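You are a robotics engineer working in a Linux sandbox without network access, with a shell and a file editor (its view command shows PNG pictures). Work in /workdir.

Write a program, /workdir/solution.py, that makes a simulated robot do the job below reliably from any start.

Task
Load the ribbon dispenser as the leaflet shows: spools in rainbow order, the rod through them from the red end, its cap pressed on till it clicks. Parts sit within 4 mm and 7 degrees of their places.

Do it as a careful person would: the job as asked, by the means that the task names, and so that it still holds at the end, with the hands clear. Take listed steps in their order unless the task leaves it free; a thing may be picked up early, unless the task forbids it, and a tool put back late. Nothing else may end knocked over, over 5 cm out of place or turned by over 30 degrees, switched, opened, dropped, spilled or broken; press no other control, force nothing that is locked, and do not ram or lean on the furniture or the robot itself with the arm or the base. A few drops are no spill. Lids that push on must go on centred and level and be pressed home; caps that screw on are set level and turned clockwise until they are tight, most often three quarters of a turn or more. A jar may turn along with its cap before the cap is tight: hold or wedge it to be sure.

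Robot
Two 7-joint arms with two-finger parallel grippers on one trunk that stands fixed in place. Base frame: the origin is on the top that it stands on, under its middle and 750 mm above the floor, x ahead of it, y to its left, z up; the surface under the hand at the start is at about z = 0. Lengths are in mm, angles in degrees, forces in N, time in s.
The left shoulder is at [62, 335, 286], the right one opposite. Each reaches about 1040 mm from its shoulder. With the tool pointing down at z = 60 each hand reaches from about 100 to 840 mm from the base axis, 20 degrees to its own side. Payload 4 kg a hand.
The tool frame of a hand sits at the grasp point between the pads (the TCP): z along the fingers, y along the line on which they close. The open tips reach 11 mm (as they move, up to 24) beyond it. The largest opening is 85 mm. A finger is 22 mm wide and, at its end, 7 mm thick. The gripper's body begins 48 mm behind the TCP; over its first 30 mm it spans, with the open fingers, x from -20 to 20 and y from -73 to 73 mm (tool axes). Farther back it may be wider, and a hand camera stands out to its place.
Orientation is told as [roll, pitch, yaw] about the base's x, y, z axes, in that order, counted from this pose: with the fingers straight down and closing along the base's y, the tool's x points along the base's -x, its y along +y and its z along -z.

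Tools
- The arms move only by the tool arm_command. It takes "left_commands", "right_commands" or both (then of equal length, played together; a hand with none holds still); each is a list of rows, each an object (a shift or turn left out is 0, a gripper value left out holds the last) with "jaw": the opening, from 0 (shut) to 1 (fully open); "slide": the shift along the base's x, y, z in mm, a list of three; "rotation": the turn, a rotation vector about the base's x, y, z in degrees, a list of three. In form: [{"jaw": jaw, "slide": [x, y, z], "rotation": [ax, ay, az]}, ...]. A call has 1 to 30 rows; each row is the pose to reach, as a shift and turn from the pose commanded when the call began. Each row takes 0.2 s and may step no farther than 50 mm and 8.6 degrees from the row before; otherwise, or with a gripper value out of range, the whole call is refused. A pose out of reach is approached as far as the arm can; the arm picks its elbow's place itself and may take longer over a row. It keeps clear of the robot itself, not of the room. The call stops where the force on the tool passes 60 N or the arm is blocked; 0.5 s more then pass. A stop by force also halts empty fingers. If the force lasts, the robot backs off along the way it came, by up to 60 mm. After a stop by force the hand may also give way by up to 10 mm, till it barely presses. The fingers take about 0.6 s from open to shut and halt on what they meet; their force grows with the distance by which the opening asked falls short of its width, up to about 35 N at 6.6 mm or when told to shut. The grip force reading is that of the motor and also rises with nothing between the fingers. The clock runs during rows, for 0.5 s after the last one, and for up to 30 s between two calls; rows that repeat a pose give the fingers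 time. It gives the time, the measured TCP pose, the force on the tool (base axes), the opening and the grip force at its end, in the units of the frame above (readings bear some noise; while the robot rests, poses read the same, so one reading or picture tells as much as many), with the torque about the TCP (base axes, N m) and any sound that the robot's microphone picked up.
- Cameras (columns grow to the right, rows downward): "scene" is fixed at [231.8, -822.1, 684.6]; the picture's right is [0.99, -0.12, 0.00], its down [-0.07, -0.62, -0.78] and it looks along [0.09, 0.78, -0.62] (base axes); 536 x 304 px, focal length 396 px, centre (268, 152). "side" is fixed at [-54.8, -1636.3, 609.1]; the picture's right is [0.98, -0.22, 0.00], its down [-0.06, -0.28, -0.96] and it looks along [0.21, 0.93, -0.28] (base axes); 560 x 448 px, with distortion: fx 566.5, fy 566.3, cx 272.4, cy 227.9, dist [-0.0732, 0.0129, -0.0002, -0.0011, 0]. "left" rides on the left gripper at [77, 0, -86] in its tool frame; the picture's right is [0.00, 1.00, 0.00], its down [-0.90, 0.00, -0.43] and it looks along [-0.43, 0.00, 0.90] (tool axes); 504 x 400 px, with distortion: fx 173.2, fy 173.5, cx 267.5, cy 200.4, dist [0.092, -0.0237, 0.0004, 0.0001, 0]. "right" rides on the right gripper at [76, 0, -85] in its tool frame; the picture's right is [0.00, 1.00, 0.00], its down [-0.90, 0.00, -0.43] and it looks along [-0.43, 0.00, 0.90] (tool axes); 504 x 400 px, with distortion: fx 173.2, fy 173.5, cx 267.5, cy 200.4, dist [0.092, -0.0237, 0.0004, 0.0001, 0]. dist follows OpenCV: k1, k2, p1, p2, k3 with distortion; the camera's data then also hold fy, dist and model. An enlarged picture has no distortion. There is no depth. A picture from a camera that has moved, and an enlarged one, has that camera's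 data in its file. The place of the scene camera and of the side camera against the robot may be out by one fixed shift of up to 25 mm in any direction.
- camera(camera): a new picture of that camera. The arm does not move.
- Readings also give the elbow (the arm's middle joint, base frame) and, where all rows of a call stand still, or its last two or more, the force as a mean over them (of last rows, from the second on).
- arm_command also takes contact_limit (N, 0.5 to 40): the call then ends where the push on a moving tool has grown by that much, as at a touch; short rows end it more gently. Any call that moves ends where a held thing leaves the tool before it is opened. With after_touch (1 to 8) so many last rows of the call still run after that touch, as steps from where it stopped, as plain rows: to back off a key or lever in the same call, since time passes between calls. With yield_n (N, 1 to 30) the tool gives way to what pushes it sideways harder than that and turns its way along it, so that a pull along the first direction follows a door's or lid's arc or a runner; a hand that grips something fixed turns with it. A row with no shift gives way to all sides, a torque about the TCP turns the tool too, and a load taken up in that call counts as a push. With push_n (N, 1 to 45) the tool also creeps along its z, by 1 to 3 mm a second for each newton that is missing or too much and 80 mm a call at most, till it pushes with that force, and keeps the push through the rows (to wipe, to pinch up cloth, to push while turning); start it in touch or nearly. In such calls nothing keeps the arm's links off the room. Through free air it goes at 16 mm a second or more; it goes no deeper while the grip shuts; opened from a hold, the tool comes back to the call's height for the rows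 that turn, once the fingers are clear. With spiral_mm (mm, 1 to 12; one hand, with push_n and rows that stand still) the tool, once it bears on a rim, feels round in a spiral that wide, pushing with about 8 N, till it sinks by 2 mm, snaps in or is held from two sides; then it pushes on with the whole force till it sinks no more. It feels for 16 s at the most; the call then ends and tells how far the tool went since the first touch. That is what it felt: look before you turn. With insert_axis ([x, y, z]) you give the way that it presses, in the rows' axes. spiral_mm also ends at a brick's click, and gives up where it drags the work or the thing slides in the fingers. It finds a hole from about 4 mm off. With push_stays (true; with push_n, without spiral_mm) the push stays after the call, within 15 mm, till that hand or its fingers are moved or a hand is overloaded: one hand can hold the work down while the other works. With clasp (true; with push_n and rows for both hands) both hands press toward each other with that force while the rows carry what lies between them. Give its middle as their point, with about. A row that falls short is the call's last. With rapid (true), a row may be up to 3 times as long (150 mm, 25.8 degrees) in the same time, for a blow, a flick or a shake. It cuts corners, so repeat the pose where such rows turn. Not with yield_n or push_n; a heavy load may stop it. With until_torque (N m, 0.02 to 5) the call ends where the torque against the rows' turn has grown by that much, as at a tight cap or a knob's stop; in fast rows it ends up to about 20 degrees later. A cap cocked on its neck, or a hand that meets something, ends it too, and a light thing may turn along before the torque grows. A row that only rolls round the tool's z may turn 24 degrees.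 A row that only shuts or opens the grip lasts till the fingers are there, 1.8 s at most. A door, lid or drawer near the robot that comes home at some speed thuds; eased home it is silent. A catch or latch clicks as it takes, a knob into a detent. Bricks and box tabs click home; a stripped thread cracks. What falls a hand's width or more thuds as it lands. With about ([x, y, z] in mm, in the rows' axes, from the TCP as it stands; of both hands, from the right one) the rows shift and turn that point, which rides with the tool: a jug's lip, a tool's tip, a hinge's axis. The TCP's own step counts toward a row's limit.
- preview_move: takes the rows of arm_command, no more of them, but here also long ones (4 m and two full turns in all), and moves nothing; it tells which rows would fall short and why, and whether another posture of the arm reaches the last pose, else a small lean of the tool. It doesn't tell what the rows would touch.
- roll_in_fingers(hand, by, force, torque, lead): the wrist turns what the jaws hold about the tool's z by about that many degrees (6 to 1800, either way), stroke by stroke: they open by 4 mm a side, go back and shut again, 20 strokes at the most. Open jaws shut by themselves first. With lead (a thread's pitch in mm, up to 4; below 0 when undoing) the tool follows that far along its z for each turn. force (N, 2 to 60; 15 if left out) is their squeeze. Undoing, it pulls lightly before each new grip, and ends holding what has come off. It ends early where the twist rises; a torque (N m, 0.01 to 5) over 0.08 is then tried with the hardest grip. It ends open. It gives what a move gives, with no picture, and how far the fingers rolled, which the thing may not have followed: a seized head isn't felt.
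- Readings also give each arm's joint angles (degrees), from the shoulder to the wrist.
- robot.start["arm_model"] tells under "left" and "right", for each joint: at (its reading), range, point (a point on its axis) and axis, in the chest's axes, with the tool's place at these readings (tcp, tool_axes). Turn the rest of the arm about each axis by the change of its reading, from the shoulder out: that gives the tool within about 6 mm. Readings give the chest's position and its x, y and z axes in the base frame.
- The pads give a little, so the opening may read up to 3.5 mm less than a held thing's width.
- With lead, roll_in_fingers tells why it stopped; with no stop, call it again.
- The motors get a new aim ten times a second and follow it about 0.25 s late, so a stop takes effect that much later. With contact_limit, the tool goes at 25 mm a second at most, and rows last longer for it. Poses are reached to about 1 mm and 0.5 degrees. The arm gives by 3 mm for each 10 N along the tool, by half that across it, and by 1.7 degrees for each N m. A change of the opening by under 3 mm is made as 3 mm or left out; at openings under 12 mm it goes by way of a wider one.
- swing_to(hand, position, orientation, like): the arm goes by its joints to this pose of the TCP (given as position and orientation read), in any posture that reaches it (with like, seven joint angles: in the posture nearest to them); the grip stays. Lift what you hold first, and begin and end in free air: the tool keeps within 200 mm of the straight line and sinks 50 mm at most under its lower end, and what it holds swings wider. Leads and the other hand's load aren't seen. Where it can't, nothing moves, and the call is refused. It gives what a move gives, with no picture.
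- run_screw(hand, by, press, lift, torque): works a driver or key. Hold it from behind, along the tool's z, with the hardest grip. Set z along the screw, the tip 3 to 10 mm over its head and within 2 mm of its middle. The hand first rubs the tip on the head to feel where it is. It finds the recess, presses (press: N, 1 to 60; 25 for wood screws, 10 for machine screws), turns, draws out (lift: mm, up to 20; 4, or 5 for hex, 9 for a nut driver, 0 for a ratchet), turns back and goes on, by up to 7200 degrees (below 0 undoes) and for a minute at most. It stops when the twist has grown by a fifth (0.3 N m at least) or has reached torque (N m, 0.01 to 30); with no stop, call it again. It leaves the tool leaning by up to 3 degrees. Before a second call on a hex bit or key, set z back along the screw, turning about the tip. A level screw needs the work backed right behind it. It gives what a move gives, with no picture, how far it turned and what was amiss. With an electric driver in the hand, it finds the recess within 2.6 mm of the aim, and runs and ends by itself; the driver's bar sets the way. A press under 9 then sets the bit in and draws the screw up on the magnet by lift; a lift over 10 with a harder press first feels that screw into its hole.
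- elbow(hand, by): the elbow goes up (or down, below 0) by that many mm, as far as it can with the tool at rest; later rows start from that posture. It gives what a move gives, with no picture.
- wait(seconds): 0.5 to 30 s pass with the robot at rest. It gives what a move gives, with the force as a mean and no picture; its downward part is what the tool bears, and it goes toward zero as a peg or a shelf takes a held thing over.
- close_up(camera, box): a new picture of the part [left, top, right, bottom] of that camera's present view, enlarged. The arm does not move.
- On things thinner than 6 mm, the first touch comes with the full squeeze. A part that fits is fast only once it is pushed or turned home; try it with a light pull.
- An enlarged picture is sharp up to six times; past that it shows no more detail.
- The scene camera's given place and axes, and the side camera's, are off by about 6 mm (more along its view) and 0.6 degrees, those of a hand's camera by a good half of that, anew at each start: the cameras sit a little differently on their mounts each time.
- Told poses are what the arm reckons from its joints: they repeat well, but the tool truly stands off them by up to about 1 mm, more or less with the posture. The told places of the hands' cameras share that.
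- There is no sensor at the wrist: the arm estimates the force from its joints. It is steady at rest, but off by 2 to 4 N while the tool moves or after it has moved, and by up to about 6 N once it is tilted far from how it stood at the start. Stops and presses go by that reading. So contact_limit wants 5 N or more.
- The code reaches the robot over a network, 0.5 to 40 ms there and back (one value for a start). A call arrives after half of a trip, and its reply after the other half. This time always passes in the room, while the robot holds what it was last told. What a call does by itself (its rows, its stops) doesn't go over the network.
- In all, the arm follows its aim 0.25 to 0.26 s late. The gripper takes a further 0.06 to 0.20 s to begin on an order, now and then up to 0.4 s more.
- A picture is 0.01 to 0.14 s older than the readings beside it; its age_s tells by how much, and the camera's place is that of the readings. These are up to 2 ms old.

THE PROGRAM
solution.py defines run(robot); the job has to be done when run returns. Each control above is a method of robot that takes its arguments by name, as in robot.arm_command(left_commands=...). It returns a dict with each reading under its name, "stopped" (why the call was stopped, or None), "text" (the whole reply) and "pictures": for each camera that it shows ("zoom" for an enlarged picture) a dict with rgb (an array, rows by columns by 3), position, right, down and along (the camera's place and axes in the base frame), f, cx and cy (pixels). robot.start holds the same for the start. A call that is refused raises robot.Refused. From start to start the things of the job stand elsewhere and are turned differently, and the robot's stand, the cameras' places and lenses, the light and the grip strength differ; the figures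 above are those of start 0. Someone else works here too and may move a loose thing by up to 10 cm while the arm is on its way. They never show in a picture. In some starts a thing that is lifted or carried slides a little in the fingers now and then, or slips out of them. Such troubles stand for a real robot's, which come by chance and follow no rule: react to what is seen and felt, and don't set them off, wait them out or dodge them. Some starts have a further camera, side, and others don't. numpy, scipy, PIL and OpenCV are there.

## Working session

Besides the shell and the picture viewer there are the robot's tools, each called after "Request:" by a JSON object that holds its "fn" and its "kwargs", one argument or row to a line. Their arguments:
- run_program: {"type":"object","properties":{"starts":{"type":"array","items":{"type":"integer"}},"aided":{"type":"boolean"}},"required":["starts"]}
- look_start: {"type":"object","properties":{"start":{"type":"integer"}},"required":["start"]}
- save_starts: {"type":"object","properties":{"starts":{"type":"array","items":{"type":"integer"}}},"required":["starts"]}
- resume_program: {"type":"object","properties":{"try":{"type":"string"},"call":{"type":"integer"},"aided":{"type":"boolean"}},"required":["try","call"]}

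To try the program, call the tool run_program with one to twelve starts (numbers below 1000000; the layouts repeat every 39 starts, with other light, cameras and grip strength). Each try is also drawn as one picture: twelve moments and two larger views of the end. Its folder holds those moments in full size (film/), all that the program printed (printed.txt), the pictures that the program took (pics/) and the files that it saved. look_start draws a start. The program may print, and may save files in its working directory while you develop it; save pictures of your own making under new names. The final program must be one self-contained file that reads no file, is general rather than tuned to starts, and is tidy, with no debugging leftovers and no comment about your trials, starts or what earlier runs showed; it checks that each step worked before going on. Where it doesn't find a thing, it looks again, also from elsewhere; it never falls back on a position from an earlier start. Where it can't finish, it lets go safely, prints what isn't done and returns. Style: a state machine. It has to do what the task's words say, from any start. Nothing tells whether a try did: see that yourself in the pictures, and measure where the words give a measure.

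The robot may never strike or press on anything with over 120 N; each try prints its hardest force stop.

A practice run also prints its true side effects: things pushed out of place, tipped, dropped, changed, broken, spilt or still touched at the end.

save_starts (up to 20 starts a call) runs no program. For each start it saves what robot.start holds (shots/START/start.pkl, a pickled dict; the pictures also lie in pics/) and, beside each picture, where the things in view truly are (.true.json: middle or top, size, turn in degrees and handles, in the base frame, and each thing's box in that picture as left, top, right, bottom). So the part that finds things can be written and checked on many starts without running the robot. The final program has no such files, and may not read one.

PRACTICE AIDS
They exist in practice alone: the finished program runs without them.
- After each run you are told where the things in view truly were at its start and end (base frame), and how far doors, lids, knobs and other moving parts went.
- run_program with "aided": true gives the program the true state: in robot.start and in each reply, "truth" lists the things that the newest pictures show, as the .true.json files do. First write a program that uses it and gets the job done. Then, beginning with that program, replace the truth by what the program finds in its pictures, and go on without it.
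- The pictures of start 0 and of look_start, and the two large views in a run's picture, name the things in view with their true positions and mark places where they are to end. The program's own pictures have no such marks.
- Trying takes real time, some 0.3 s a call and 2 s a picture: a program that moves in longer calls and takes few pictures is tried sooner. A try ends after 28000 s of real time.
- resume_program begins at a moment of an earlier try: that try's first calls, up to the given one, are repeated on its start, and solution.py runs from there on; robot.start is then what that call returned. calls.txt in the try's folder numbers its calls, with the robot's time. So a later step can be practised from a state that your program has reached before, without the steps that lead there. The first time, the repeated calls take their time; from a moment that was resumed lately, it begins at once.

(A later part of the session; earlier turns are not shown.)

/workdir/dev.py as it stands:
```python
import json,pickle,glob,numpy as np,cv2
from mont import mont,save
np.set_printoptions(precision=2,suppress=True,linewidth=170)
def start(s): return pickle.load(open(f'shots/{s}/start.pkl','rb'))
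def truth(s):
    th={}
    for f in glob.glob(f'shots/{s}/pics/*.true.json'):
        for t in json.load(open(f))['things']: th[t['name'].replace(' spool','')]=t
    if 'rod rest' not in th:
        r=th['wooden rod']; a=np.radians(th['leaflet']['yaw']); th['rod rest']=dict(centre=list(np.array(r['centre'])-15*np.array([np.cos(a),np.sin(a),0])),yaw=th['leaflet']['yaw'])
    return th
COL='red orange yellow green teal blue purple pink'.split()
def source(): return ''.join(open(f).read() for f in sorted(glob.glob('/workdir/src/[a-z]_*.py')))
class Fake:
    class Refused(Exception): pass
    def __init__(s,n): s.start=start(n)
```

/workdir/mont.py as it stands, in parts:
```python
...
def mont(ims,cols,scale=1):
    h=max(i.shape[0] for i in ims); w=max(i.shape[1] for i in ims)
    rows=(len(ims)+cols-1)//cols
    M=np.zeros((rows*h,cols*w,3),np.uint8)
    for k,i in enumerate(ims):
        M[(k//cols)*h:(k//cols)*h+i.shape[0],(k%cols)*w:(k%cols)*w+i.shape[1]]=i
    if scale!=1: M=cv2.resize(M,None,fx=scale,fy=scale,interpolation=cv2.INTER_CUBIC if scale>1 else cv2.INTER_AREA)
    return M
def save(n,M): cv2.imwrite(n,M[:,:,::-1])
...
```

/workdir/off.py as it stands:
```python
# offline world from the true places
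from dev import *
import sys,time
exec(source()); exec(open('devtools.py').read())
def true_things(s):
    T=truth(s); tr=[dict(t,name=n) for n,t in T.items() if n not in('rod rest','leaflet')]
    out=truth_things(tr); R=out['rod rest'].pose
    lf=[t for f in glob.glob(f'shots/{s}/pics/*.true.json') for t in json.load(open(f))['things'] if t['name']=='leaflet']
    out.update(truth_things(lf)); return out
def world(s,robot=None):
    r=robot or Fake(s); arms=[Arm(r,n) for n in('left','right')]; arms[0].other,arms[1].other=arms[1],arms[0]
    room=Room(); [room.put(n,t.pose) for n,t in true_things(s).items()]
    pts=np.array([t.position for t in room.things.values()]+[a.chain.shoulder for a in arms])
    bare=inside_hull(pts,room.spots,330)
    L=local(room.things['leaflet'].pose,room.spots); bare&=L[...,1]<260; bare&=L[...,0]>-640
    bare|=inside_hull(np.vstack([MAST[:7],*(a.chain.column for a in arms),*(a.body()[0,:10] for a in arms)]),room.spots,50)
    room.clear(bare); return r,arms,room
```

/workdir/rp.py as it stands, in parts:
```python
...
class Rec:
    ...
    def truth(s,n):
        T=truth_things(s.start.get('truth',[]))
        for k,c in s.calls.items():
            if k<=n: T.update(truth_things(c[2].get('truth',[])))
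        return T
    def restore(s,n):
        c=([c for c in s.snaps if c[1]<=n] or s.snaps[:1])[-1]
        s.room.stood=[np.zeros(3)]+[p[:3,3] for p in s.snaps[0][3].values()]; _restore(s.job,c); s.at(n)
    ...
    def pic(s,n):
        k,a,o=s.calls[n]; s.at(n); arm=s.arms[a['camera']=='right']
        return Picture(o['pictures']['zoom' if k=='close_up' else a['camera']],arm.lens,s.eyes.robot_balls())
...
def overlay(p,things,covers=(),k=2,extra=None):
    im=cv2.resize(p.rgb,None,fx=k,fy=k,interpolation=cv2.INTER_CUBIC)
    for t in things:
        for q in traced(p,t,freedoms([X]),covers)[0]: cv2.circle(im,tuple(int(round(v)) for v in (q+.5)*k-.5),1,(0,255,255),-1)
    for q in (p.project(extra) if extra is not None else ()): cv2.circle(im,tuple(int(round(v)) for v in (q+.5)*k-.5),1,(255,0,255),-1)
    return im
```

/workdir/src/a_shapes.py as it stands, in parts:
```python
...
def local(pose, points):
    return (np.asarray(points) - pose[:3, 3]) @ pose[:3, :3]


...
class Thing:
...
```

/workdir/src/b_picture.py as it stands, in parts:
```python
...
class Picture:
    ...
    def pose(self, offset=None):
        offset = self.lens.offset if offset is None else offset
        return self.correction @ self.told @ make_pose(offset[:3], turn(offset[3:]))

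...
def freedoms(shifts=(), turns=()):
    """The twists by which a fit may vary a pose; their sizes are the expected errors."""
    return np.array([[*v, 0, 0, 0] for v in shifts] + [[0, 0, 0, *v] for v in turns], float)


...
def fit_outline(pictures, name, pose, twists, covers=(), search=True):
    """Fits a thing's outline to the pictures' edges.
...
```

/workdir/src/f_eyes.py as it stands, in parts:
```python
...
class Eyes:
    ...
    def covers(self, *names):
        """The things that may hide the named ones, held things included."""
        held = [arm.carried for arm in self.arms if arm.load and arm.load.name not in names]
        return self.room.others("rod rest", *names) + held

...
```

```bash
cd /workdir; ls runs/017_start34; cat runs/017_start34/printed.txt | tail; tail -5 runs/017_start34/calls.txt | cut -c1-400; N=40 ./lg 017_start34 017_start9; tail -60 runs/017_start34/log.txt | cut -c1-220
```

```text
calls.txt
film
film.png
log.txt
pics
printed.txt
solution.py
seat (blue): the spool does not go down into its slot
seat (pink): the spool does not go down into its slot
242 396.4 s arm_command
243 397.7 s arm_command
244 399.0 s arm_command
245 401.4 s swing_to
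246 402.5 s swing_to
== 017_start34
  28.2 #15 STATE find_label red
  31.1 #17 STATE find_label red
  39.3 #21 STATE find_label red
 236.1 #137    ! arm_command stopped in row 1 (right hand): the force on the tool changed by as muc [] [array([ 0.3, -1.4, -2.1]), array([0.6, 1. , 1.9])]
 238.3 #139    ! arm_command stopped in row 1 (right hand): the force on the tool changed by as muc [] [array([ 0.2, -1.5, -2.3]), array([0.4, 1.2, 2.2])]
 240.4 #141    ! arm_command stopped in row 1 (right hand): the force on the tool changed by as muc [] [array([ 0.3, -1.6, -2.2]), array([0.8, 1.4, 2.2])]
 243.8 #143    ! arm_command stopped in row 2 (right hand): the force on the tool changed by as muc [] [array([ 0.3, -1.6, -2.1]), array([0.9, 0.9, 2.3])]
 245.9 #145    ! arm_command stopped in row 1 (right hand): the force on the tool changed by as muc [] [array([ 0.2, -1.8, -2.2]), array([-1. ,  0.2,  1.7])]
 245.9 #145 SETBACK the spool does not go down into its slot
 250.9 #150    ! arm_command stopped in row 2 (right hand): the force on the tool changed by as muc [] [array([ 0.2, -1.6, -2.1]), array([1.1, 0.7, 0.4])]
 254.3 #152    ! arm_command stopped in row 2 (right hand): the force on the tool changed by as muc [] [array([ 0.5, -1.7, -2.3]), array([0.2, 2. , 1.1])]
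 256.4 #154    ! arm_command stopped in row 1 (right hand): the force on the tool changed by as muc [] [array([ 0.2, -1.8, -2.3]), array([0.4, 1.4, 2.1])]
 322.3 #194    ! arm_command stopped in row 2 (right hand): the force on the tool changed by as muc [] [array([-0.2, -0.5,  0.1]), array([0.7, 1.7, 3. ])]
 324.5 #196    ! arm_command stopped in row 1 (right hand): the force on the tool changed by as muc [] [array([-0.2, -0.3,  0.1]), array([1.2, 1.2, 1. ])]
 326.6 #198    ! arm_command stopped in row 1 (right hand): the force on the tool changed by as muc [] [array([-0.2, -0.4,  0.1]), array([2.4, 1.4, 2.8])]
 328.7 #200    ! arm_command stopped in row 1 (right hand): the force on the tool changed by as muc [] [array([-0.2, -0.3,  0.1]), array([1.9, 0.9, 3.5])]
 330.9 #202    ! arm_command stopped in row 1 (right hand): the force on the tool changed by as muc [] [array([-0.2, -0.4,  0. ]), array([1.7, 1. , 2.9])]
 330.9 #202 SETBACK the spool does not go down into its slot
 348.5 #215 STATE relocate rod
== 017_start9
  29.6 #13 STATE find_label red
  37.2 #16 STATE find_label red
 208.7 #110    ! arm_command stopped in row 1 (right hand): the force on the tool changed by as muc [] [array([ 0. , -1.1, -0.3]), array([ 0.3,  0.9, -0.7])]
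 211.0 #112    ! arm_command stopped in row 1 (right hand): the force on the tool changed by as muc [] [array([ 0.1, -1.2, -0.3]), array([0.1, 0.4, 0.1])]
 213.2 #114    ! arm_command stopped in row 1 (right hand): the force on the tool changed by as muc [] [array([ 0.1, -1.1, -0.2]), array([-1.1,  2.6,  0.3])]
 216.7 #116    ! arm_command stopped in row 2 (right hand): the force on the tool changed by as muc [] [array([ 0.1, -1.1, -0.3]), array([-0.6,  0.8,  0.8])]
 218.9 #118    ! arm_command stopped in row 1 (right hand): the force on the tool changed by as muc [] [array([ 0.1, -1.1, -0.3]), array([-1.3,  0.6,  0.1])]
 218.9 #118 SETBACK the spool does not go down into its slot
 254.3 #138   LOSE dispenser [('dispenser', 0.69, 122), ('dispenser', 0.65, 128), ('dispenser', 0.42, 177)]
 260.6 #142    ! arm_command stopped in row 2 (right hand): the force on the tool changed by as muc [] [array([ 0.1, -1.2, -0.2]), array([-0.4,  1.3, -0.1])]
 262.8 #144    ! arm_command stopped in row 1 (right hand): the force on the tool changed by as muc [] [array([ 0.1, -1.1, -0.2]), array([-0.5,  1.5,  0.9])]
 265.0 #146    ! arm_command stopped in row 1 (right hand): the force on the tool changed by as muc [] [array([ 0.1, -1.2, -0.2]), array([ 0.5,  0.5, -0.4])]
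 267.1 #148    ! arm_command stopped in row 1 (right hand): the force on the tool changed by as muc [] [array([ 0.1, -1.1, -0.2]), array([-0.1,  0.9,  0.1])]
 269.4 #150    ! arm_command stopped in row 1 (right hand): the force on the tool changed by as muc [] [array([ 0.1, -1.1, -0.2]), array([-0.5,  0.9,  0.4])]
 269.4 #150 SETBACK the spool does not go down into its slot
 473.7 #276    ! arm_command  ['heard: snap'] [array([4.4, 9.5, 1.4]), array([ -6. , -12.9,   1.5])]
 494.9 #289 STATE finish None
 494.9 #289 END wall 476 [array([-3.1,  0.7, -5.4,  0.2,  0.1, -0.4]), array([ 1.5,  0.2,  2.4, -0.2, -0. ,  0. ])]
 324.5 #196    ! arm_command stopped in row 1 (right hand): the force on the tool changed by as muc [] [array([-0.2, -0.3,  0.1]), array([1.2, 1.2, 1. ])]
 324.5 #196   glide off [-0.1 -0.4 21. ] [-0.3  0.4  0. ]
 326.6 #198    ! arm_command stopped in row 1 (right hand): the force on the tool changed by as muc [] [array([-0.2, -0.4,  0.1]), array([2.4, 1.4, 2.8])]
 326.6 #198   glide off [-0.3  0.  21.6] [ 0.3 -0.2  0. ]
 328.7 #200    ! arm_command stopped in row 1 (right hand): the force on the tool changed by as muc [] [array([-0.2, -0.3,  0.1]), array([1.9, 0.9, 3.5])]
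 328.7 #200   glide off [ 0.6  0.8 20.8] [0.  0.1 0. ]
 330.9 #202    ! arm_command stopped in row 1 (right hand): the force on the tool changed by as muc [] [array([-0.2, -0.4,  0. ]), array([1.7, 1. , 2.9])]
 330.9 #202   glide off [-0.9 -0.8 21.7] [0.  0.1 0. ]
 330.9 #202 SETBACK the spool does not go down into its slot
 330.9 #202 STATE recover pink
 330.9 #202 STATE seat pink
 331.8 #203   reach right 5.3 [ 136.6 -239.2  132.5] [-4.6 -4.6 -7.5] dq 0
 331.8 #204   look cap:0.9 | lost [] votes 4.2 leaf
 333.3 #206   look cap:1.2 dis:0.5 | lost [] votes 4.2 leaf
 333.3 #206   refer ('dispenser', 0.78, 181) [-0.7 -0.5 -2.2]
 333.3 #206   hold [('pink', 0.37, 73), ('pink', 0.54, 73)] [-10.8   0.5  -1.3] 3.4
 340.8 #212   look cap:1.1 dis:1.0 | lost [] votes 4.2 leaf
 340.8 #212   refer ('dispenser', 0.71, 158) [-0.2 -0.3 -1.7]
 340.8 #212   home? pink True ('pink', 0.53, 45) [ 3.2  0.4 -0.3]
 340.8 #212 STATE inspect rod
 348.5 #214   reach left 0.6 [ 193.6 -180.7  175.2] [-2.  -2.  -9.6] dq 0
 348.5 #215   look cap:0.7 dis:0.4 | lost [] votes 4.2 leaf
 348.5 #215   refer ('dispenser', 0.86, 262) [-0.2 -0.1 -1.2]
 348.5 #215   home? red True ('red', 0.79, 70) [-1.5 -0.2  0.8]
 348.5 #215   home? orange True ('orange', 0.7, 56) [-0.  -0.2  1.7]
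 348.5 #215   home? yellow True ('yellow', 0.76, 56) [-0.   0.2  1.6]
 348.5 #215   home? green True ('green', 0.84, 52) [-0.9 -0.   1.3]
 348.5 #215   home? teal True ('teal', 0.88, 52) [-0.5 -0.2  1. ]
 348.5 #215   home? blue True ('blue', 0.85, 51) [-0.3  0.1  1. ]
 348.5 #215   home? purple True ('purple', 0.78, 51) [-0.3 -0.7  0.3]
 348.5 #215   home? pink True ('pink', 0.57, 50) [ 0.5 -0.3  0.5]
 348.5 #215 STATE relocate rod
 356.5 #217   reach left 24.9 [ 192.9 -180.7   88.9] [ -0.  -0. -10.] dq 0
 357.8 #219   look dis:0.3 | lost [] votes 4.2 leaf
 362.6 #222   grip 79.9
 369.1 #227   glide off [0.8 0.  1.5] [-0.1 -0.2 -0. ]
 372.6 #230   glide off [ 0.1  1.  -0.9] [-0.   0.3 -0. ]
 372.6 #231   look dis:1.1 | lost [] votes 4.2 leaf
 372.6 #231 STATE inspect rod
 380.4 #233   reach right 1.9 [ 356.6 -162.7  128.8] [-6.3  1.7 -7.6] dq 1
 380.4 #234   look cap:0.9 dis:0.2 | lost [] votes 4.6 leaf
 380.4 #234   refer ('dispenser', 0.82, 288) [-0.2  0.3 -0.4]
 380.4 #234   home? red True ('red', 0.87, 58) [-0.9  0.3 -1. ]
 380.4 #234   home? orange True ('orange', 0.8, 51) [-0.1  0.7 -0.1]
 380.4 #234   home? yellow True ('yellow', 0.66, 53) [ 0.2 -0.1  0.2]
 380.4 #234   home? green True ('green', 0.57, 53) [-0.7  0.8  0.2]
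 380.4 #234   home? teal True ('teal', 0.58, 53) [-2.2 -0.1  0.1]
 380.4 #234   home? blue True ('blue', 0.65, 53) [-0.7  1.   0.5]
 380.4 #234   home? purple True ('purple', 0.77, 57) [-1.   0.4 -0.6]
 380.4 #234 STATE inspect rod
 386.7 #236   reach left 1.2 [ 257.7 -201.3  171.5] [ -0.2   0.2 -10. ] dq 1
 386.7 #237   look cap:0.6 dis:0.7 rod:0.7 | lost [] votes 4.6 leaf
 386.7 #237   refer ('dispenser', 0.84, 289) [ 0.   0.2 -0.9]
 386.7 #237   home? pink True ('pink', 0.45, 46) [ 1.2  0.3 -0.1]
 386.7 #237 STATE fetch rod
 391.5 #238   reach left 6.3 [429.8  50.2 106.9] [-1.4 -5.3 -8.4] dq 0
 393.0 #240   look dis:1.9 rod:1.6 | lost [] votes 5.0 leaf
 397.7 #243   grip 23.9
 399.0 #244 STATE aim rod
 402.5 #246   reach left 4.7 [280.1 296.4  98.5] [-4.3 -5.  -7.5] dq 2
```

View /workdir/runs/017_start34/film.png

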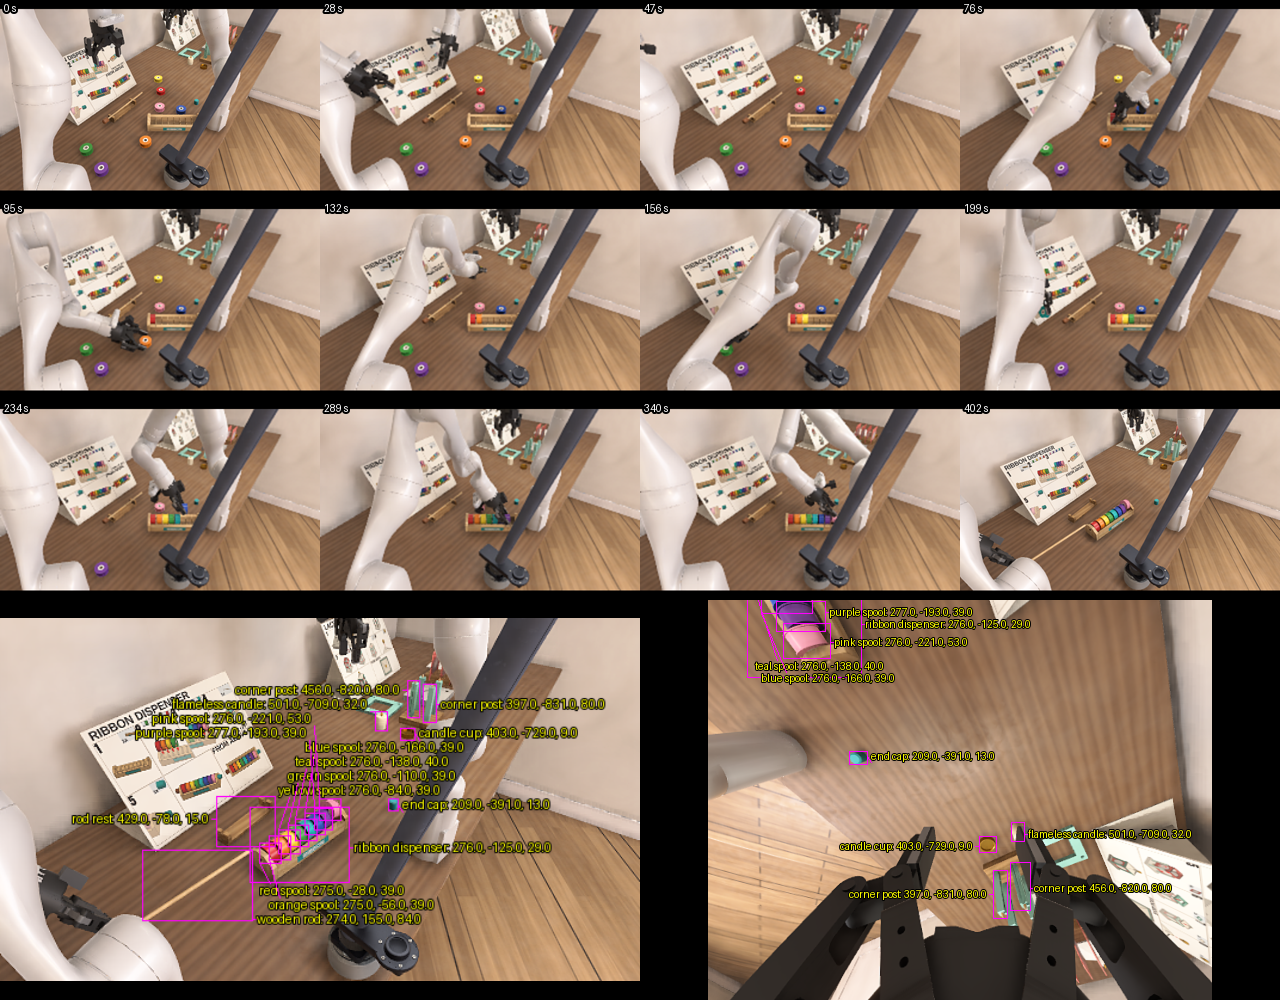

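```bash
cd /workdir && grep -n "" runs/017_start34/log.txt | sed -n '/STATE fetch blue/,/STATE fetch purple/p' | cut -c1-200; grep -A14 "STATE fetch pink" runs/017_start34/log.txt | cut -c1-200; ls runs/017_start34/pics | tail -32; ulimit -a | grep -i mem; free -m; cat sim.py | head -70
```

```text
87: 210.2 #123 STATE fetch blue
88: 218.7 #126   reach right 12.1 [ 229.9 -294.3   87.1] [-4.4  7.5 -5. ] dq 6
89: 220.0 #128   look blu:0.7 dis:2.2 pin:1.9 pur:4.0 | lost [] votes 3.8 leaf
90: 225.1 #131   grip 50.0
91: 226.4 #132 STATE seat blue
92: 233.5 #134   reach right 8.0 [ 163.5 -209.2  115.9] [-3.6 -3.5 -8.7] dq 3
93: 233.5 #135   look cap:1.1 dis:7.4 pin:2.6 | lost [] votes 3.8 leaf
94: 233.5 #135   refer ('dispenser', 0.68, 135) [-0.6 -1.9 -1.6]
95: 233.5 #135   hold [('blue', 0.83, 115), ('blue', 0.82, 115)] [-0.3  0.6  2.2] 0.8
96: 236.1 #137    ! arm_command stopped in row 1 (right hand): the force on the tool changed by as muc [] [array([ 0.3, -1.4, -2.1]), array([0.6, 1. , 1.9])]
97: 236.1 #137   glide off [-0.3 -0.6 44.3] [ 0.  -0.   0.3]
98: 238.3 #139    ! arm_command stopped in row 1 (right hand): the force on the tool changed by as muc [] [array([ 0.2, -1.5, -2.3]), array([0.4, 1.2, 2.2])]
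99: 238.3 #139   glide off [-0.6  0.4 44.5] [ 0.  -0.  -0.3]
100: 240.4 #141    ! arm_command stopped in row 1 (right hand): the force on the tool changed by as muc [] [array([ 0.3, -1.6, -2.2]), array([0.8, 1.4, 2.2])]
101: 240.4 #141   glide off [ 0.5  0.2 44.2] [ 0.1 -0.1  0.2]
102: 243.8 #143    ! arm_command stopped in row 2 (right hand): the force on the tool changed by as muc [] [array([ 0.3, -1.6, -2.1]), array([0.9, 0.9, 2.3])]
103: 243.8 #143   glide off [-0.1 -0.5 10.2] [ 0.1 -0.2 -0.2]
104: 244.7 #144   glide off [-1.4 -0.2  0.3] [-0.5  0.4  0.3]
105: 245.9 #145    ! arm_command stopped in row 1 (right hand): the force on the tool changed by as muc [] [array([ 0.2, -1.8, -2.2]), array([-1. ,  0.2,  1.7])]
106: 245.9 #145   glide off [ 0.1  0.  10.3] [-0.1  0.3  0.3]
107: 245.9 #145 SETBACK the spool does not go down into its slot
108: 245.9 #145 STATE recover blue
109: 247.2 #146   glide off [1.  0.8 0.1] [ 0.1 -0.1 -0. ]
110: 247.2 #146 STATE seat blue
111: 248.1 #147   reach right 7.9 [ 171.3 -204.4  117.8] [-3.6 -3.6 -8.6] dq 3
112: 248.1 #148   look cap:1.1 dis:6.4 pin:2.1 | lost [] votes 3.8 leaf
113: 248.1 #148   refer ('dispenser', 0.73, 140) [-1.3 -1.  -1.5]
114: 248.1 #148   hold [('blue', 0.84, 114), ('blue', 0.84, 114)] [-0.3 -1.   0.1] 0.8
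115: 250.9 #150    ! arm_command stopped in row 2 (right hand): the force on the tool changed by as muc [] [array([ 0.2, -1.6, -2.1]), array([1.1, 0.7, 0.4])]
116: 250.9 #150   glide off [-1.  -0.6 44. ] [ 0.2 -0.  -0.1]
117: 254.3 #152    ! arm_command stopped in row 2 (right hand): the force on the tool changed by as muc [] [array([ 0.5, -1.7, -2.3]), array([0.2, 2. , 1.1])]
118: 254.3 #152   glide off [ 0.3 -0.2 10.1] [ 0.3 -0.2 -0.1]
119: 256.4 #154    ! arm_command stopped in row 1 (right hand): the force on the tool changed by as muc [] [array([ 0.2, -1.8, -2.3]), array([0.4, 1.4, 2.1])]
120: 256.4 #154   glide off [ 0.2 -0.   9.9] [-0.3  0.4 -0. ]
121: 262.1 #160   look cap:0.7 dis:1.2 pin:1.2 | lost [] votes 3.8 leaf
122: 262.1 #160   refer ('dispenser', 0.85, 177) [-1.3 -2.  -1.3]
123: 262.1 #160   home? blue True ('blue', 0.91, 47) [ 0.4 -0.1 -0.1]
124: 262.1 #160 STATE fetch purple
 291.1 #178 STATE fetch pink
 300.2 #181   reach right 16.4 [ 318.2 -234.9   89.2] [-1.9  6.8 -7.1] dq 0
 301.4 #183   look dis:1.0 pin:0.9 rod:3.0 | lost [] votes 4.2 leaf
 305.9 #186   grip 49.1
 307.2 #187 STATE seat pink
 317.6 #189   reach right 10.6 [ 134.2 -239.2  114.8] [-5.  -5.  -7.1] dq 1
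 317.6 #190   look cap:1.3 | lost [] votes 4.2 leaf
 319.0 #191   glide off [-1.5 -0.1  0.2] [-0.1  0.3  0.4]
 319.0 #192   look cap:1.5 dis:0.8 | lost [] votes 4.2 leaf
 319.0 #192   refer ('dispenser', 0.8, 163) [-0.5 -0.6 -1.5]
 319.0 #192   hold [('pink', 0.54, 73), ('pink', 0.64, 73)] [-9.2  0.1 14.3] 4.1
 322.3 #194    ! arm_command stopped in row 2 (right hand): the force on the tool changed by as muc [] [array([-0.2, -0.5,  0.1]), array([0.7, 1.7, 3. ])]
 322.3 #194   glide off [ 0.2 -0.5 21.3] [ 0.2 -0.   0. ]
 323.2 #195   glide off [ 0.4  1.3 -0.4] [0.  0.1 0. ]
 324.5 #196    ! arm_command stopped in row 1 (right hand): the force on the tool changed by as muc [] [array([-0.2, -0.3,  0.1]), array([1.2, 1.2, 1. ])]
190_right.json
190_right.png
194_left.json
194_left.png
203_left.json
203_left.png
210_left.json
210_left.png
215_right.json
215_right.png
223_right.json
223_right.png
225_right.json
225_right.png
238_right.json
238_right.png
240_right.json
240_right.png
247_right.json
247_right.png
250_left.json
250_left.png
255_left.json
255_left.png
267_left.json
267_left.png
271_right.json
271_right.png
274_left.json
274_left.png
277_left.json
277_left.png
max locked memory           (kbytes, -l) 8192
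max memory size             (kbytes, -m) unlimited
virtual memory              (kbytes, -v) unlimited
               total        used        free      shared  buff/cache   available
Mem:            3984         340        3228          13         643        3644
Swap:              0           0           0
# kinematic simulation of the whole job with perfect eyes: sim.py starts...
from off import *
import traceback
VERB='-v' in sys.argv
class Kin(Fake):
    def reply(s):
        o=dict(stopped=None,text='',heard='snap')
        for a in s.job.arms:
            p=a.chain.forward(s.q[a.name][None])[0][0]
            o.update({a.name+'_position':p[:3,3],a.name+'_orientation':Rotation.from_matrix(p[:3,:3]@TOOL_DOWN).as_euler('xyz',degrees=True),a.name+'_joint angles':s.q[a.name],a.name+'_force':np.zeros(3),a.name+'_finger_gap':s.g[a.name]})
        return o
    def swing_to(s,hand,position,orientation,like):
        s.t+=2+np.abs(s.q[hand]-like).max()/40; s.q[hand]=np.array(like); return s.reply()
    def arm_command(s,**k):
        for a in s.job.arms:
            rows=k.get(a.name+'_commands')
            if not rows: continue
            p0=a.chain.forward(s.q[a.name][None])[0][0]; s.t+=.5+.2*len(rows)
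            for r in rows:
                p=moved_by(p0,np.array([*r.get('slide',(0,0,0)),*r.get('rotation',(0,0,0))],float))
                s.q[a.name]=a.chain.follow(s.q[a.name][None],p[None],6)[0][0].clip(*a.chain.limits)
                if 'jaw' in r: s.g[a.name]=r['jaw']*85 or {'brace':24,'relocate':80}.get(s.state,WIDTHS[s.job.part])
        return s.reply()
def look(s,arm):
    p=copy(s.first[arm.name]); p.told=arm.pose@arm.mount; s.album=[*s.album[-5:],p]; s.confirmed=set(s.room.things)
    for n in list(s.room.lost): s.room.put(n,s.room.things[n].pose)
    return p
Eyes.look=look; Eyes.refer=lambda s,p:p; Eyes.close_up=lambda s,arm,*a:look(s,arm); Eyes.at_home=lambda *a:True
Eyes.measure_load=lambda *a:None; Eyes.measure_held_rod=lambda *a:None; Job.survey=lambda s:s.decide
def wrapstate(name):
    g=getattr(Job,name)
    def f(s):
        s.robot.state=name; s.robot.log.append(name+':'+str(s.part)[:3]); t=time.time()
        try: return g(s)
        finally:
            if name in('aim','brace') and s.holder: s.robot.log.append(f'[{s.holder.name} {angle(s.holder.load.axis,Z):.0f}]')
            if VERB: print(name,s.part,'%.1fs'%(time.time()-t),[a.pose[:3,3] for a in s.arms])
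    f.__name__=name; setattr(Job,name,f)
for n in 'search find_label inspect fetch set_down relocate seat aim thread brace press recover untangle give_up finish'.split(): wrapstate(n)
def make(n,skip=False):
    r=Kin(n); job=Job(r); r.job=job; r.q={a.name:a.posture for a in job.arms}; r.g=dict(left=85,right=85); r.t=0; r.log=[]
    room=world(n)[2]; job.room.__dict__.update(room.__dict__); job.eyes.label_votes=5
    if skip:
        for s in RAINBOW: job.room.fit(s,HOMES[s])
    return r,job
if __name__=='__main__':
    import io,contextlib
    for n in [int(a) for a in sys.argv[1:] if a.isdigit()]:
        r,job=make(n,'-s' in sys.argv); t=time.time(); out=io.StringIO()
        try:
            with contextlib.redirect_stdout(sys.stdout if VERB else out): job.run()
        except Exception: traceback.print_exc()
        odd=[x for x in r.log if x.split(':')[0] not in('fetch','seat','inspect','thread','finish','aim','brace','press')]
        print(n,'t=%d cpu=%d'%(r.t,time.time()-t),' '.join(odd[:7]),'|',dict(Counter(l for l in out.getvalue().split('\n') if l and not l.startswith('Done'))) or '',flush=True)
```

```bash
cd /workdir && sed -n '/STATE fetch teal/,/STATE fetch purple/p' runs/017_start9/log.txt | cut -c1-200; cat mont.py
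```

```text
 171.7 #92 STATE fetch teal
 189.6 #98   reach right 8.7 [330.1 298.2  86.3] [-2.2  8.4 -5. ] dq 1
 190.9 #100   look tea:1.2 | lost [] votes 2.8 leaf
 196.0 #103   grip 50.1
 197.3 #104 STATE seat teal
 206.0 #107   reach right 6.7 [169.3 -33.8 116.2] [-3.3 -3.8 -8.7] dq 1
 206.0 #108   look dis:8.9 | lost [] votes 2.8 leaf
 206.0 #108   refer ('dispenser', 0.7, 141) [-0.5 -1.  -1.4]
 206.0 #108   hold [('teal', 0.88, 114), ('teal', 0.88, 114)] [1.  1.5 1.1] 0.7
 208.7 #110    ! arm_command stopped in row 1 (right hand): the force on the tool changed by as muc [] [array([ 0. , -1.1, -0.3]), array([ 0.3,  0.9, -0.7])]
 208.7 #110   glide off [-0.4 -0.1 44.5] [-0.1 -0.1 -0.1]
 211.0 #112    ! arm_command stopped in row 1 (right hand): the force on the tool changed by as muc [] [array([ 0.1, -1.2, -0.3]), array([0.1, 0.4, 0.1])]
 211.0 #112   glide off [ 0.3  0.1 44.3] [-0.1 -0.1 -0.1]
 213.2 #114    ! arm_command stopped in row 1 (right hand): the force on the tool changed by as muc [] [array([ 0.1, -1.1, -0.2]), array([-1.1,  2.6,  0.3])]
 213.2 #114   glide off [-0.1 -0.1 44.1] [0.3 0.  0.2]
 216.7 #116    ! arm_command stopped in row 2 (right hand): the force on the tool changed by as muc [] [array([ 0.1, -1.1, -0.3]), array([-0.6,  0.8,  0.8])]
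 216.7 #116   glide off [ 0.1 -0.2 10.2] [-0.2 -0.1 -0.1]
 218.9 #118    ! arm_command stopped in row 1 (right hand): the force on the tool changed by as muc [] [array([ 0.1, -1.1, -0.3]), array([-1.3,  0.6,  0.1])]
 218.9 #118   glide off [ 0.2  0.5 10. ] [ 0.3  0.  -0.2]
 218.9 #118 SETBACK the spool does not go down into its slot
 218.9 #118 STATE recover teal
 220.2 #119 STATE seat teal
 221.1 #120   reach right 7.4 [173.5 -28.3 117.8] [-3.4 -3.8 -8.6] dq 2
 221.1 #121   look dis:1.9 | lost [] votes 2.8 leaf
 221.1 #121   refer ('dispenser', 0.78, 131) [-0.8 -0.5 -1.2]
 221.1 #121   hold [('teal', 0.88, 114), ('teal', 0.88, 114)] [-0.3 -0.6 -0. ] 1.3
 225.5 #123   glide off [-0.6 -0.9 -0.9] [-0.1  0.1  0.1]
 228.7 #127   look dis:1.4 | lost [] votes 2.8 leaf
 228.7 #127   refer ('dispenser', 0.83, 208) [-1.3 -2.1 -1.3]
 228.7 #127   home? teal True ('teal', 0.95, 46) [-1.2  0.   0.2]
 228.7 #127 STATE fetch blue
 238.3 #129   reach right 10.7 [ 538.3 -290.1   87. ] [-2.3  8.3 -5. ] dq 0
 239.4 #131   look blu:0.7 cap:1.2 pur:3.2 rod:2.5 | lost [] votes 2.8 leaf
 244.2 #134   grip 49.6
 245.6 #135 STATE seat blue
 254.3 #137   reach right 7.5 [155.6 -51.  116.4] [-3.3 -3.8 -8.7] dq 4
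 254.3 #138   LOSE dispenser [('dispenser', 0.69, 122), ('dispenser', 0.65, 128), ('dispenser', 0.42, 177)]
 254.3 #138   look  | lost [] votes 0.0 leaf
 256.2 #140   look dis:11.7 | lost [] votes 0.0 leaf
 256.2 #140   refer ('dispenser', 0.54, 190) [-0.8 -1.2 -1.2]
 256.2 #140   hold [('blue', 0.9, 114), ('blue', 0.9, 114)] [0.1 1.  1.4] 0.7
 260.6 #142    ! arm_command stopped in row 2 (right hand): the force on the tool changed by as muc [] [array([ 0.1, -1.2, -0.2]), array([-0.4,  1.3, -0.1])]
 260.6 #142   glide off [ 0.5 -0.4 10.7] [-0.1 -0.  -0. ]
 262.8 #144    ! arm_command stopped in row 1 (right hand): the force on the tool changed by as muc [] [array([ 0.1, -1.1, -0.2]), array([-0.5,  1.5,  0.9])]
 262.8 #144   glide off [-0.2  0.2 10.7] [-0.1 -0.  -0. ]
 265.0 #146    ! arm_command stopped in row 1 (right hand): the force on the tool changed by as muc [] [array([ 0.1, -1.2, -0.2]), array([ 0.5,  0.5, -0.4])]
 265.0 #146   glide off [ 0.  -0.  10.8] [0.3 0.1 0.1]
 267.1 #148    ! arm_command stopped in row 1 (right hand): the force on the tool changed by as muc [] [array([ 0.1, -1.1, -0.2]), array([-0.1,  0.9,  0.1])]
 267.1 #148   glide off [-0.9  0.4 10.7] [-0.1  0.1 -0.2]
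 269.4 #150    ! arm_command stopped in row 1 (right hand): the force on the tool changed by as muc [] [array([ 0.1, -1.1, -0.2]), array([-0.5,  0.9,  0.4])]
 269.4 #150   glide off [ 1.1 -0.1 10.8] [-0.1 -0.  -0.1]
 269.4 #150 SETBACK the spool does not go down into its slot
 269.4 #150 STATE recover blue
 270.7 #151 STATE seat blue
 271.5 #152   reach right 8.4 [148.1 -58.4 117.1] [-3.4 -3.9 -8.6] dq 3
 271.5 #153   look dis:1.3 | lost [] votes 0.0 leaf
 271.5 #153   refer ('dispenser', 0.77, 131) [-0.9 -1.6 -1.3]
 271.5 #153   hold [('blue', 0.89, 114), ('blue', 0.89, 114)] [0. 0. 0.] 0.2
 279.1 #159   look dis:1.4 | lost [] votes 0.0 leaf
 279.1 #159   refer ('dispenser', 0.84, 175) [-1.3 -2.  -1.1]
 279.1 #159   home? blue True ('blue', 0.94, 47) [-0.6  0.  -0. ]
 279.1 #159 STATE fetch purple
import pickle,cv2,numpy as np,sys
def mont(ims,cols,scale=1):
    h=max(i.shape[0] for i in ims); w=max(i.shape[1] for i in ims)
    rows=(len(ims)+cols-1)//cols
    M=np.zeros((rows*h,cols*w,3),np.uint8)
    for k,i in enumerate(ims):
        M[(k//cols)*h:(k//cols)*h+i.shape[0],(k%cols)*w:(k%cols)*w+i.shape[1]]=i
    if scale!=1: M=cv2.resize(M,None,fx=scale,fy=scale,interpolation=cv2.INTER_CUBIC if scale>1 else cv2.INTER_AREA)
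    return M
def save(n,M): cv2.imwrite(n,M[:,:,::-1])
if __name__=='__main__':
    cam=sys.argv[1]; ss=[int(x) for x in sys.argv[3:]]
    ims=[]
    for s in ss:
        im=pickle.load(open(f'shots/{s}/start.pkl','rb'))['pictures'][cam]['rgb'].copy()
        cv2.putText(im,str(s),(5,20),0,0.7,(255,255,0),2); ims.append(im)
    save('tmp/m.png',mont(ims,int(sys.argv[2])))
```

```bash
cd /workdir && cat > tmp/g3.py <<'E'
from rp import *
from mont import *
R=Rec('017_start9'); ims=[]
for n in (108,138,140,153):
    R.restore(n); p=R.pic(n); T=R.truth(n); d=R.room.things['dispenser']; cov=R.eyes.covers('dispenser')
    print(n,'prior err',local(T['dispenser'].pose,d.position))
    tw=freedoms([15*d.pose[:3,0],8*d.pose[:3,1]],[3*Z])
    f=fit_outline([p],'dispenser',d.pose,tw,cov); print(' loose',f.quality,f.count,local(T['dispenser'].pose,f.pose[:3,3]))
    g=fit_outline([p],'dispenser',d.pose,freedoms([3*X,3*Y],[Z]),cov); print(' close',g.quality,g.count,local(T['dispenser'].pose,g.pose[:3,3]))
    ims.append(overlay(p,[Thing('dispenser',f.pose)],cov)[:560,100:900])
save('tmp/m.png',mont(ims,2))
E
./py tmp/g3.py; ls runs/017_start34/pics | grep png | tr '\n' ' '; grep -nE "camera|close_up" runs/017_start34/calls.txt | tr '\n' ';'
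```

```text
108 prior err [-2.  -0.2  0. ]
 loose 0.7244122967771193 137 [-8.8  1.1  0. ]
 close 0.7458572167681907 131 [-1.7  1.1  0. ]
138 prior err [0.  1.4 0. ]
 loose 0.6479733078282828 110 [-7.8  1.1  0. ]
 close 0.6926842820446477 110 [-0.4  1.1  0. ]
140 prior err [0.  1.4 0. ]
 loose 0.8711912973030587 182 [-0.6  0.9  0. ]
 close 0.869170248445186 182 [-0.7  1.   0. ]
153 prior err [11.6  1.5  0. ]
 loose 0.7338564716898291 113 [0.3 1.2 0. ]
 close 0.5851493499251431 109 [12.9  1.2  0. ]
000_left.png 000_right.png 000_scene.png 000_side.png 004_left.png 008_left.png 011_left.png 014_right.png 016_right.png 019_right.png 021_right.png 027_right.png 029_right.png 036_left.png 047_left.png 054_left.png 063_left.png 073_left.png 080_left.png 085_left.png 095_left.png 102_left.png 108_left.png 117_left.png 124_left.png 131_left.png 142_left.png 149_left.png 154_right.png 163_right.png 177_right.png 190_right.png 194_left.png 203_left.png 210_left.png 215_right.png 223_right.png 225_right.png 238_right.png 240_right.png 247_right.png 250_left.png 255_left.png 267_left.png 271_right.png 274_left.png 277_left.png 3:3 8.8 s camera;6:6 13.8 s camera;9:9 17.9 s camera;11:11 21.0 s camera;13:13 24.1 s camera;15:15 28.2 s camera;17:17 31.1 s camera;21:21 39.4 s camera;23:23 41.5 s camera;28:28 55.8 s camera;37:37 71.5 s camera;43:43 78.8 s camera;50:50 92.0 s camera;58:58 107.8 s camera;64:64 115.2 s camera;68:68 125.3 s camera;76:76 140.8 s camera;82:82 148.2 s camera;87:87 156.5 s camera;95:95 169.6 s camera;101:101 177.0 s camera;107:107 187.0 s camera;117:117 202.7 s camera;123:123 210.2 s camera;128:128 220.0 s camera;135:135 233.5 s camera;148:148 248.1 s camera;160:160 262.1 s camera;164:164 270.8 s camera;172:172 283.8 s camera;178:178 291.1 s camera;183:183 301.4 s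 camera;190:190 317.6 s camera;192:192 319.0 s camera;204:204 331.8 s camera;206:206 333.3 s camera;212:212 340.8 s camera;215:215 348.5 s camera;219:219 357.8 s camera;231:231 372.6 s camera;234:234 380.4 s camera;237:237 386.7 s camera;240:240 393.0 s camera;
```

View /workdir/tmp/m.png

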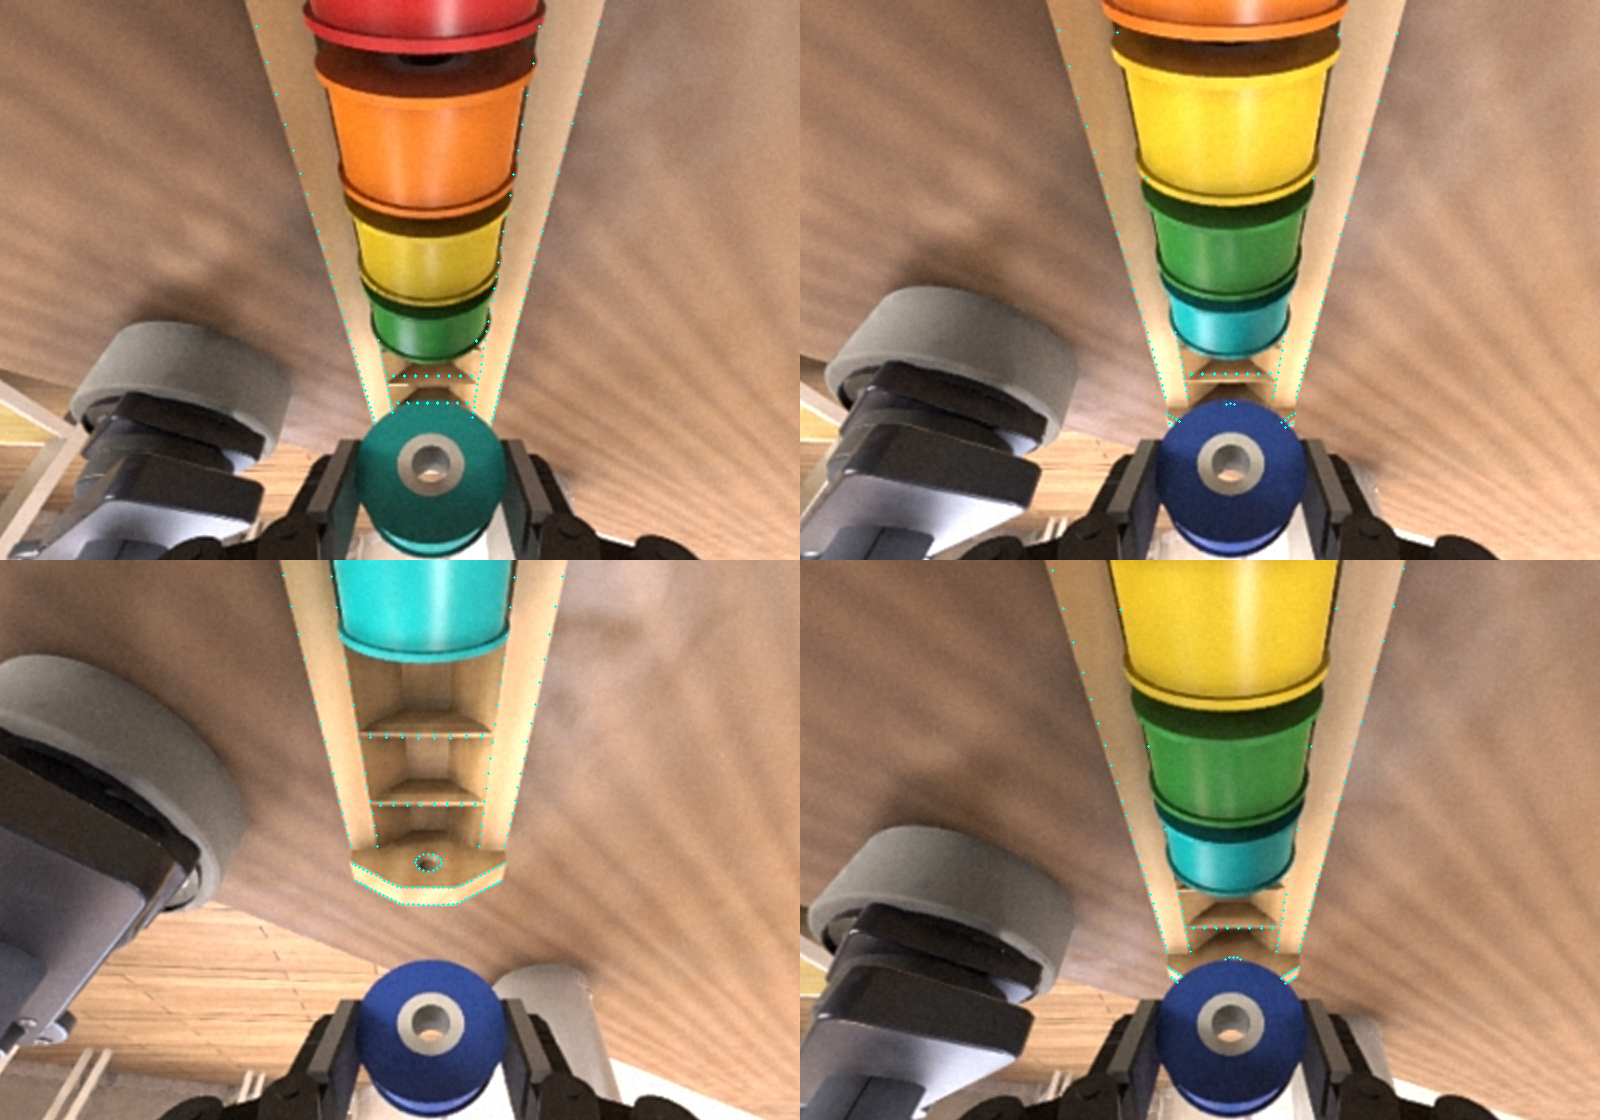

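```bash
cd /workdir && cat > tmp/g4.py <<'E'
from mont import *
L=['215_right','223_right','225_right','238_right','240_right','247_right','250_left','271_right','274_left']
ims=[cv2.imread(f'runs/017_start34/pics/{n}.png')[:,:,::-1] for n in L]
save('tmp/m.png',mont(ims,3))
E
./py tmp/g4.py
```

```text
(no output)
```

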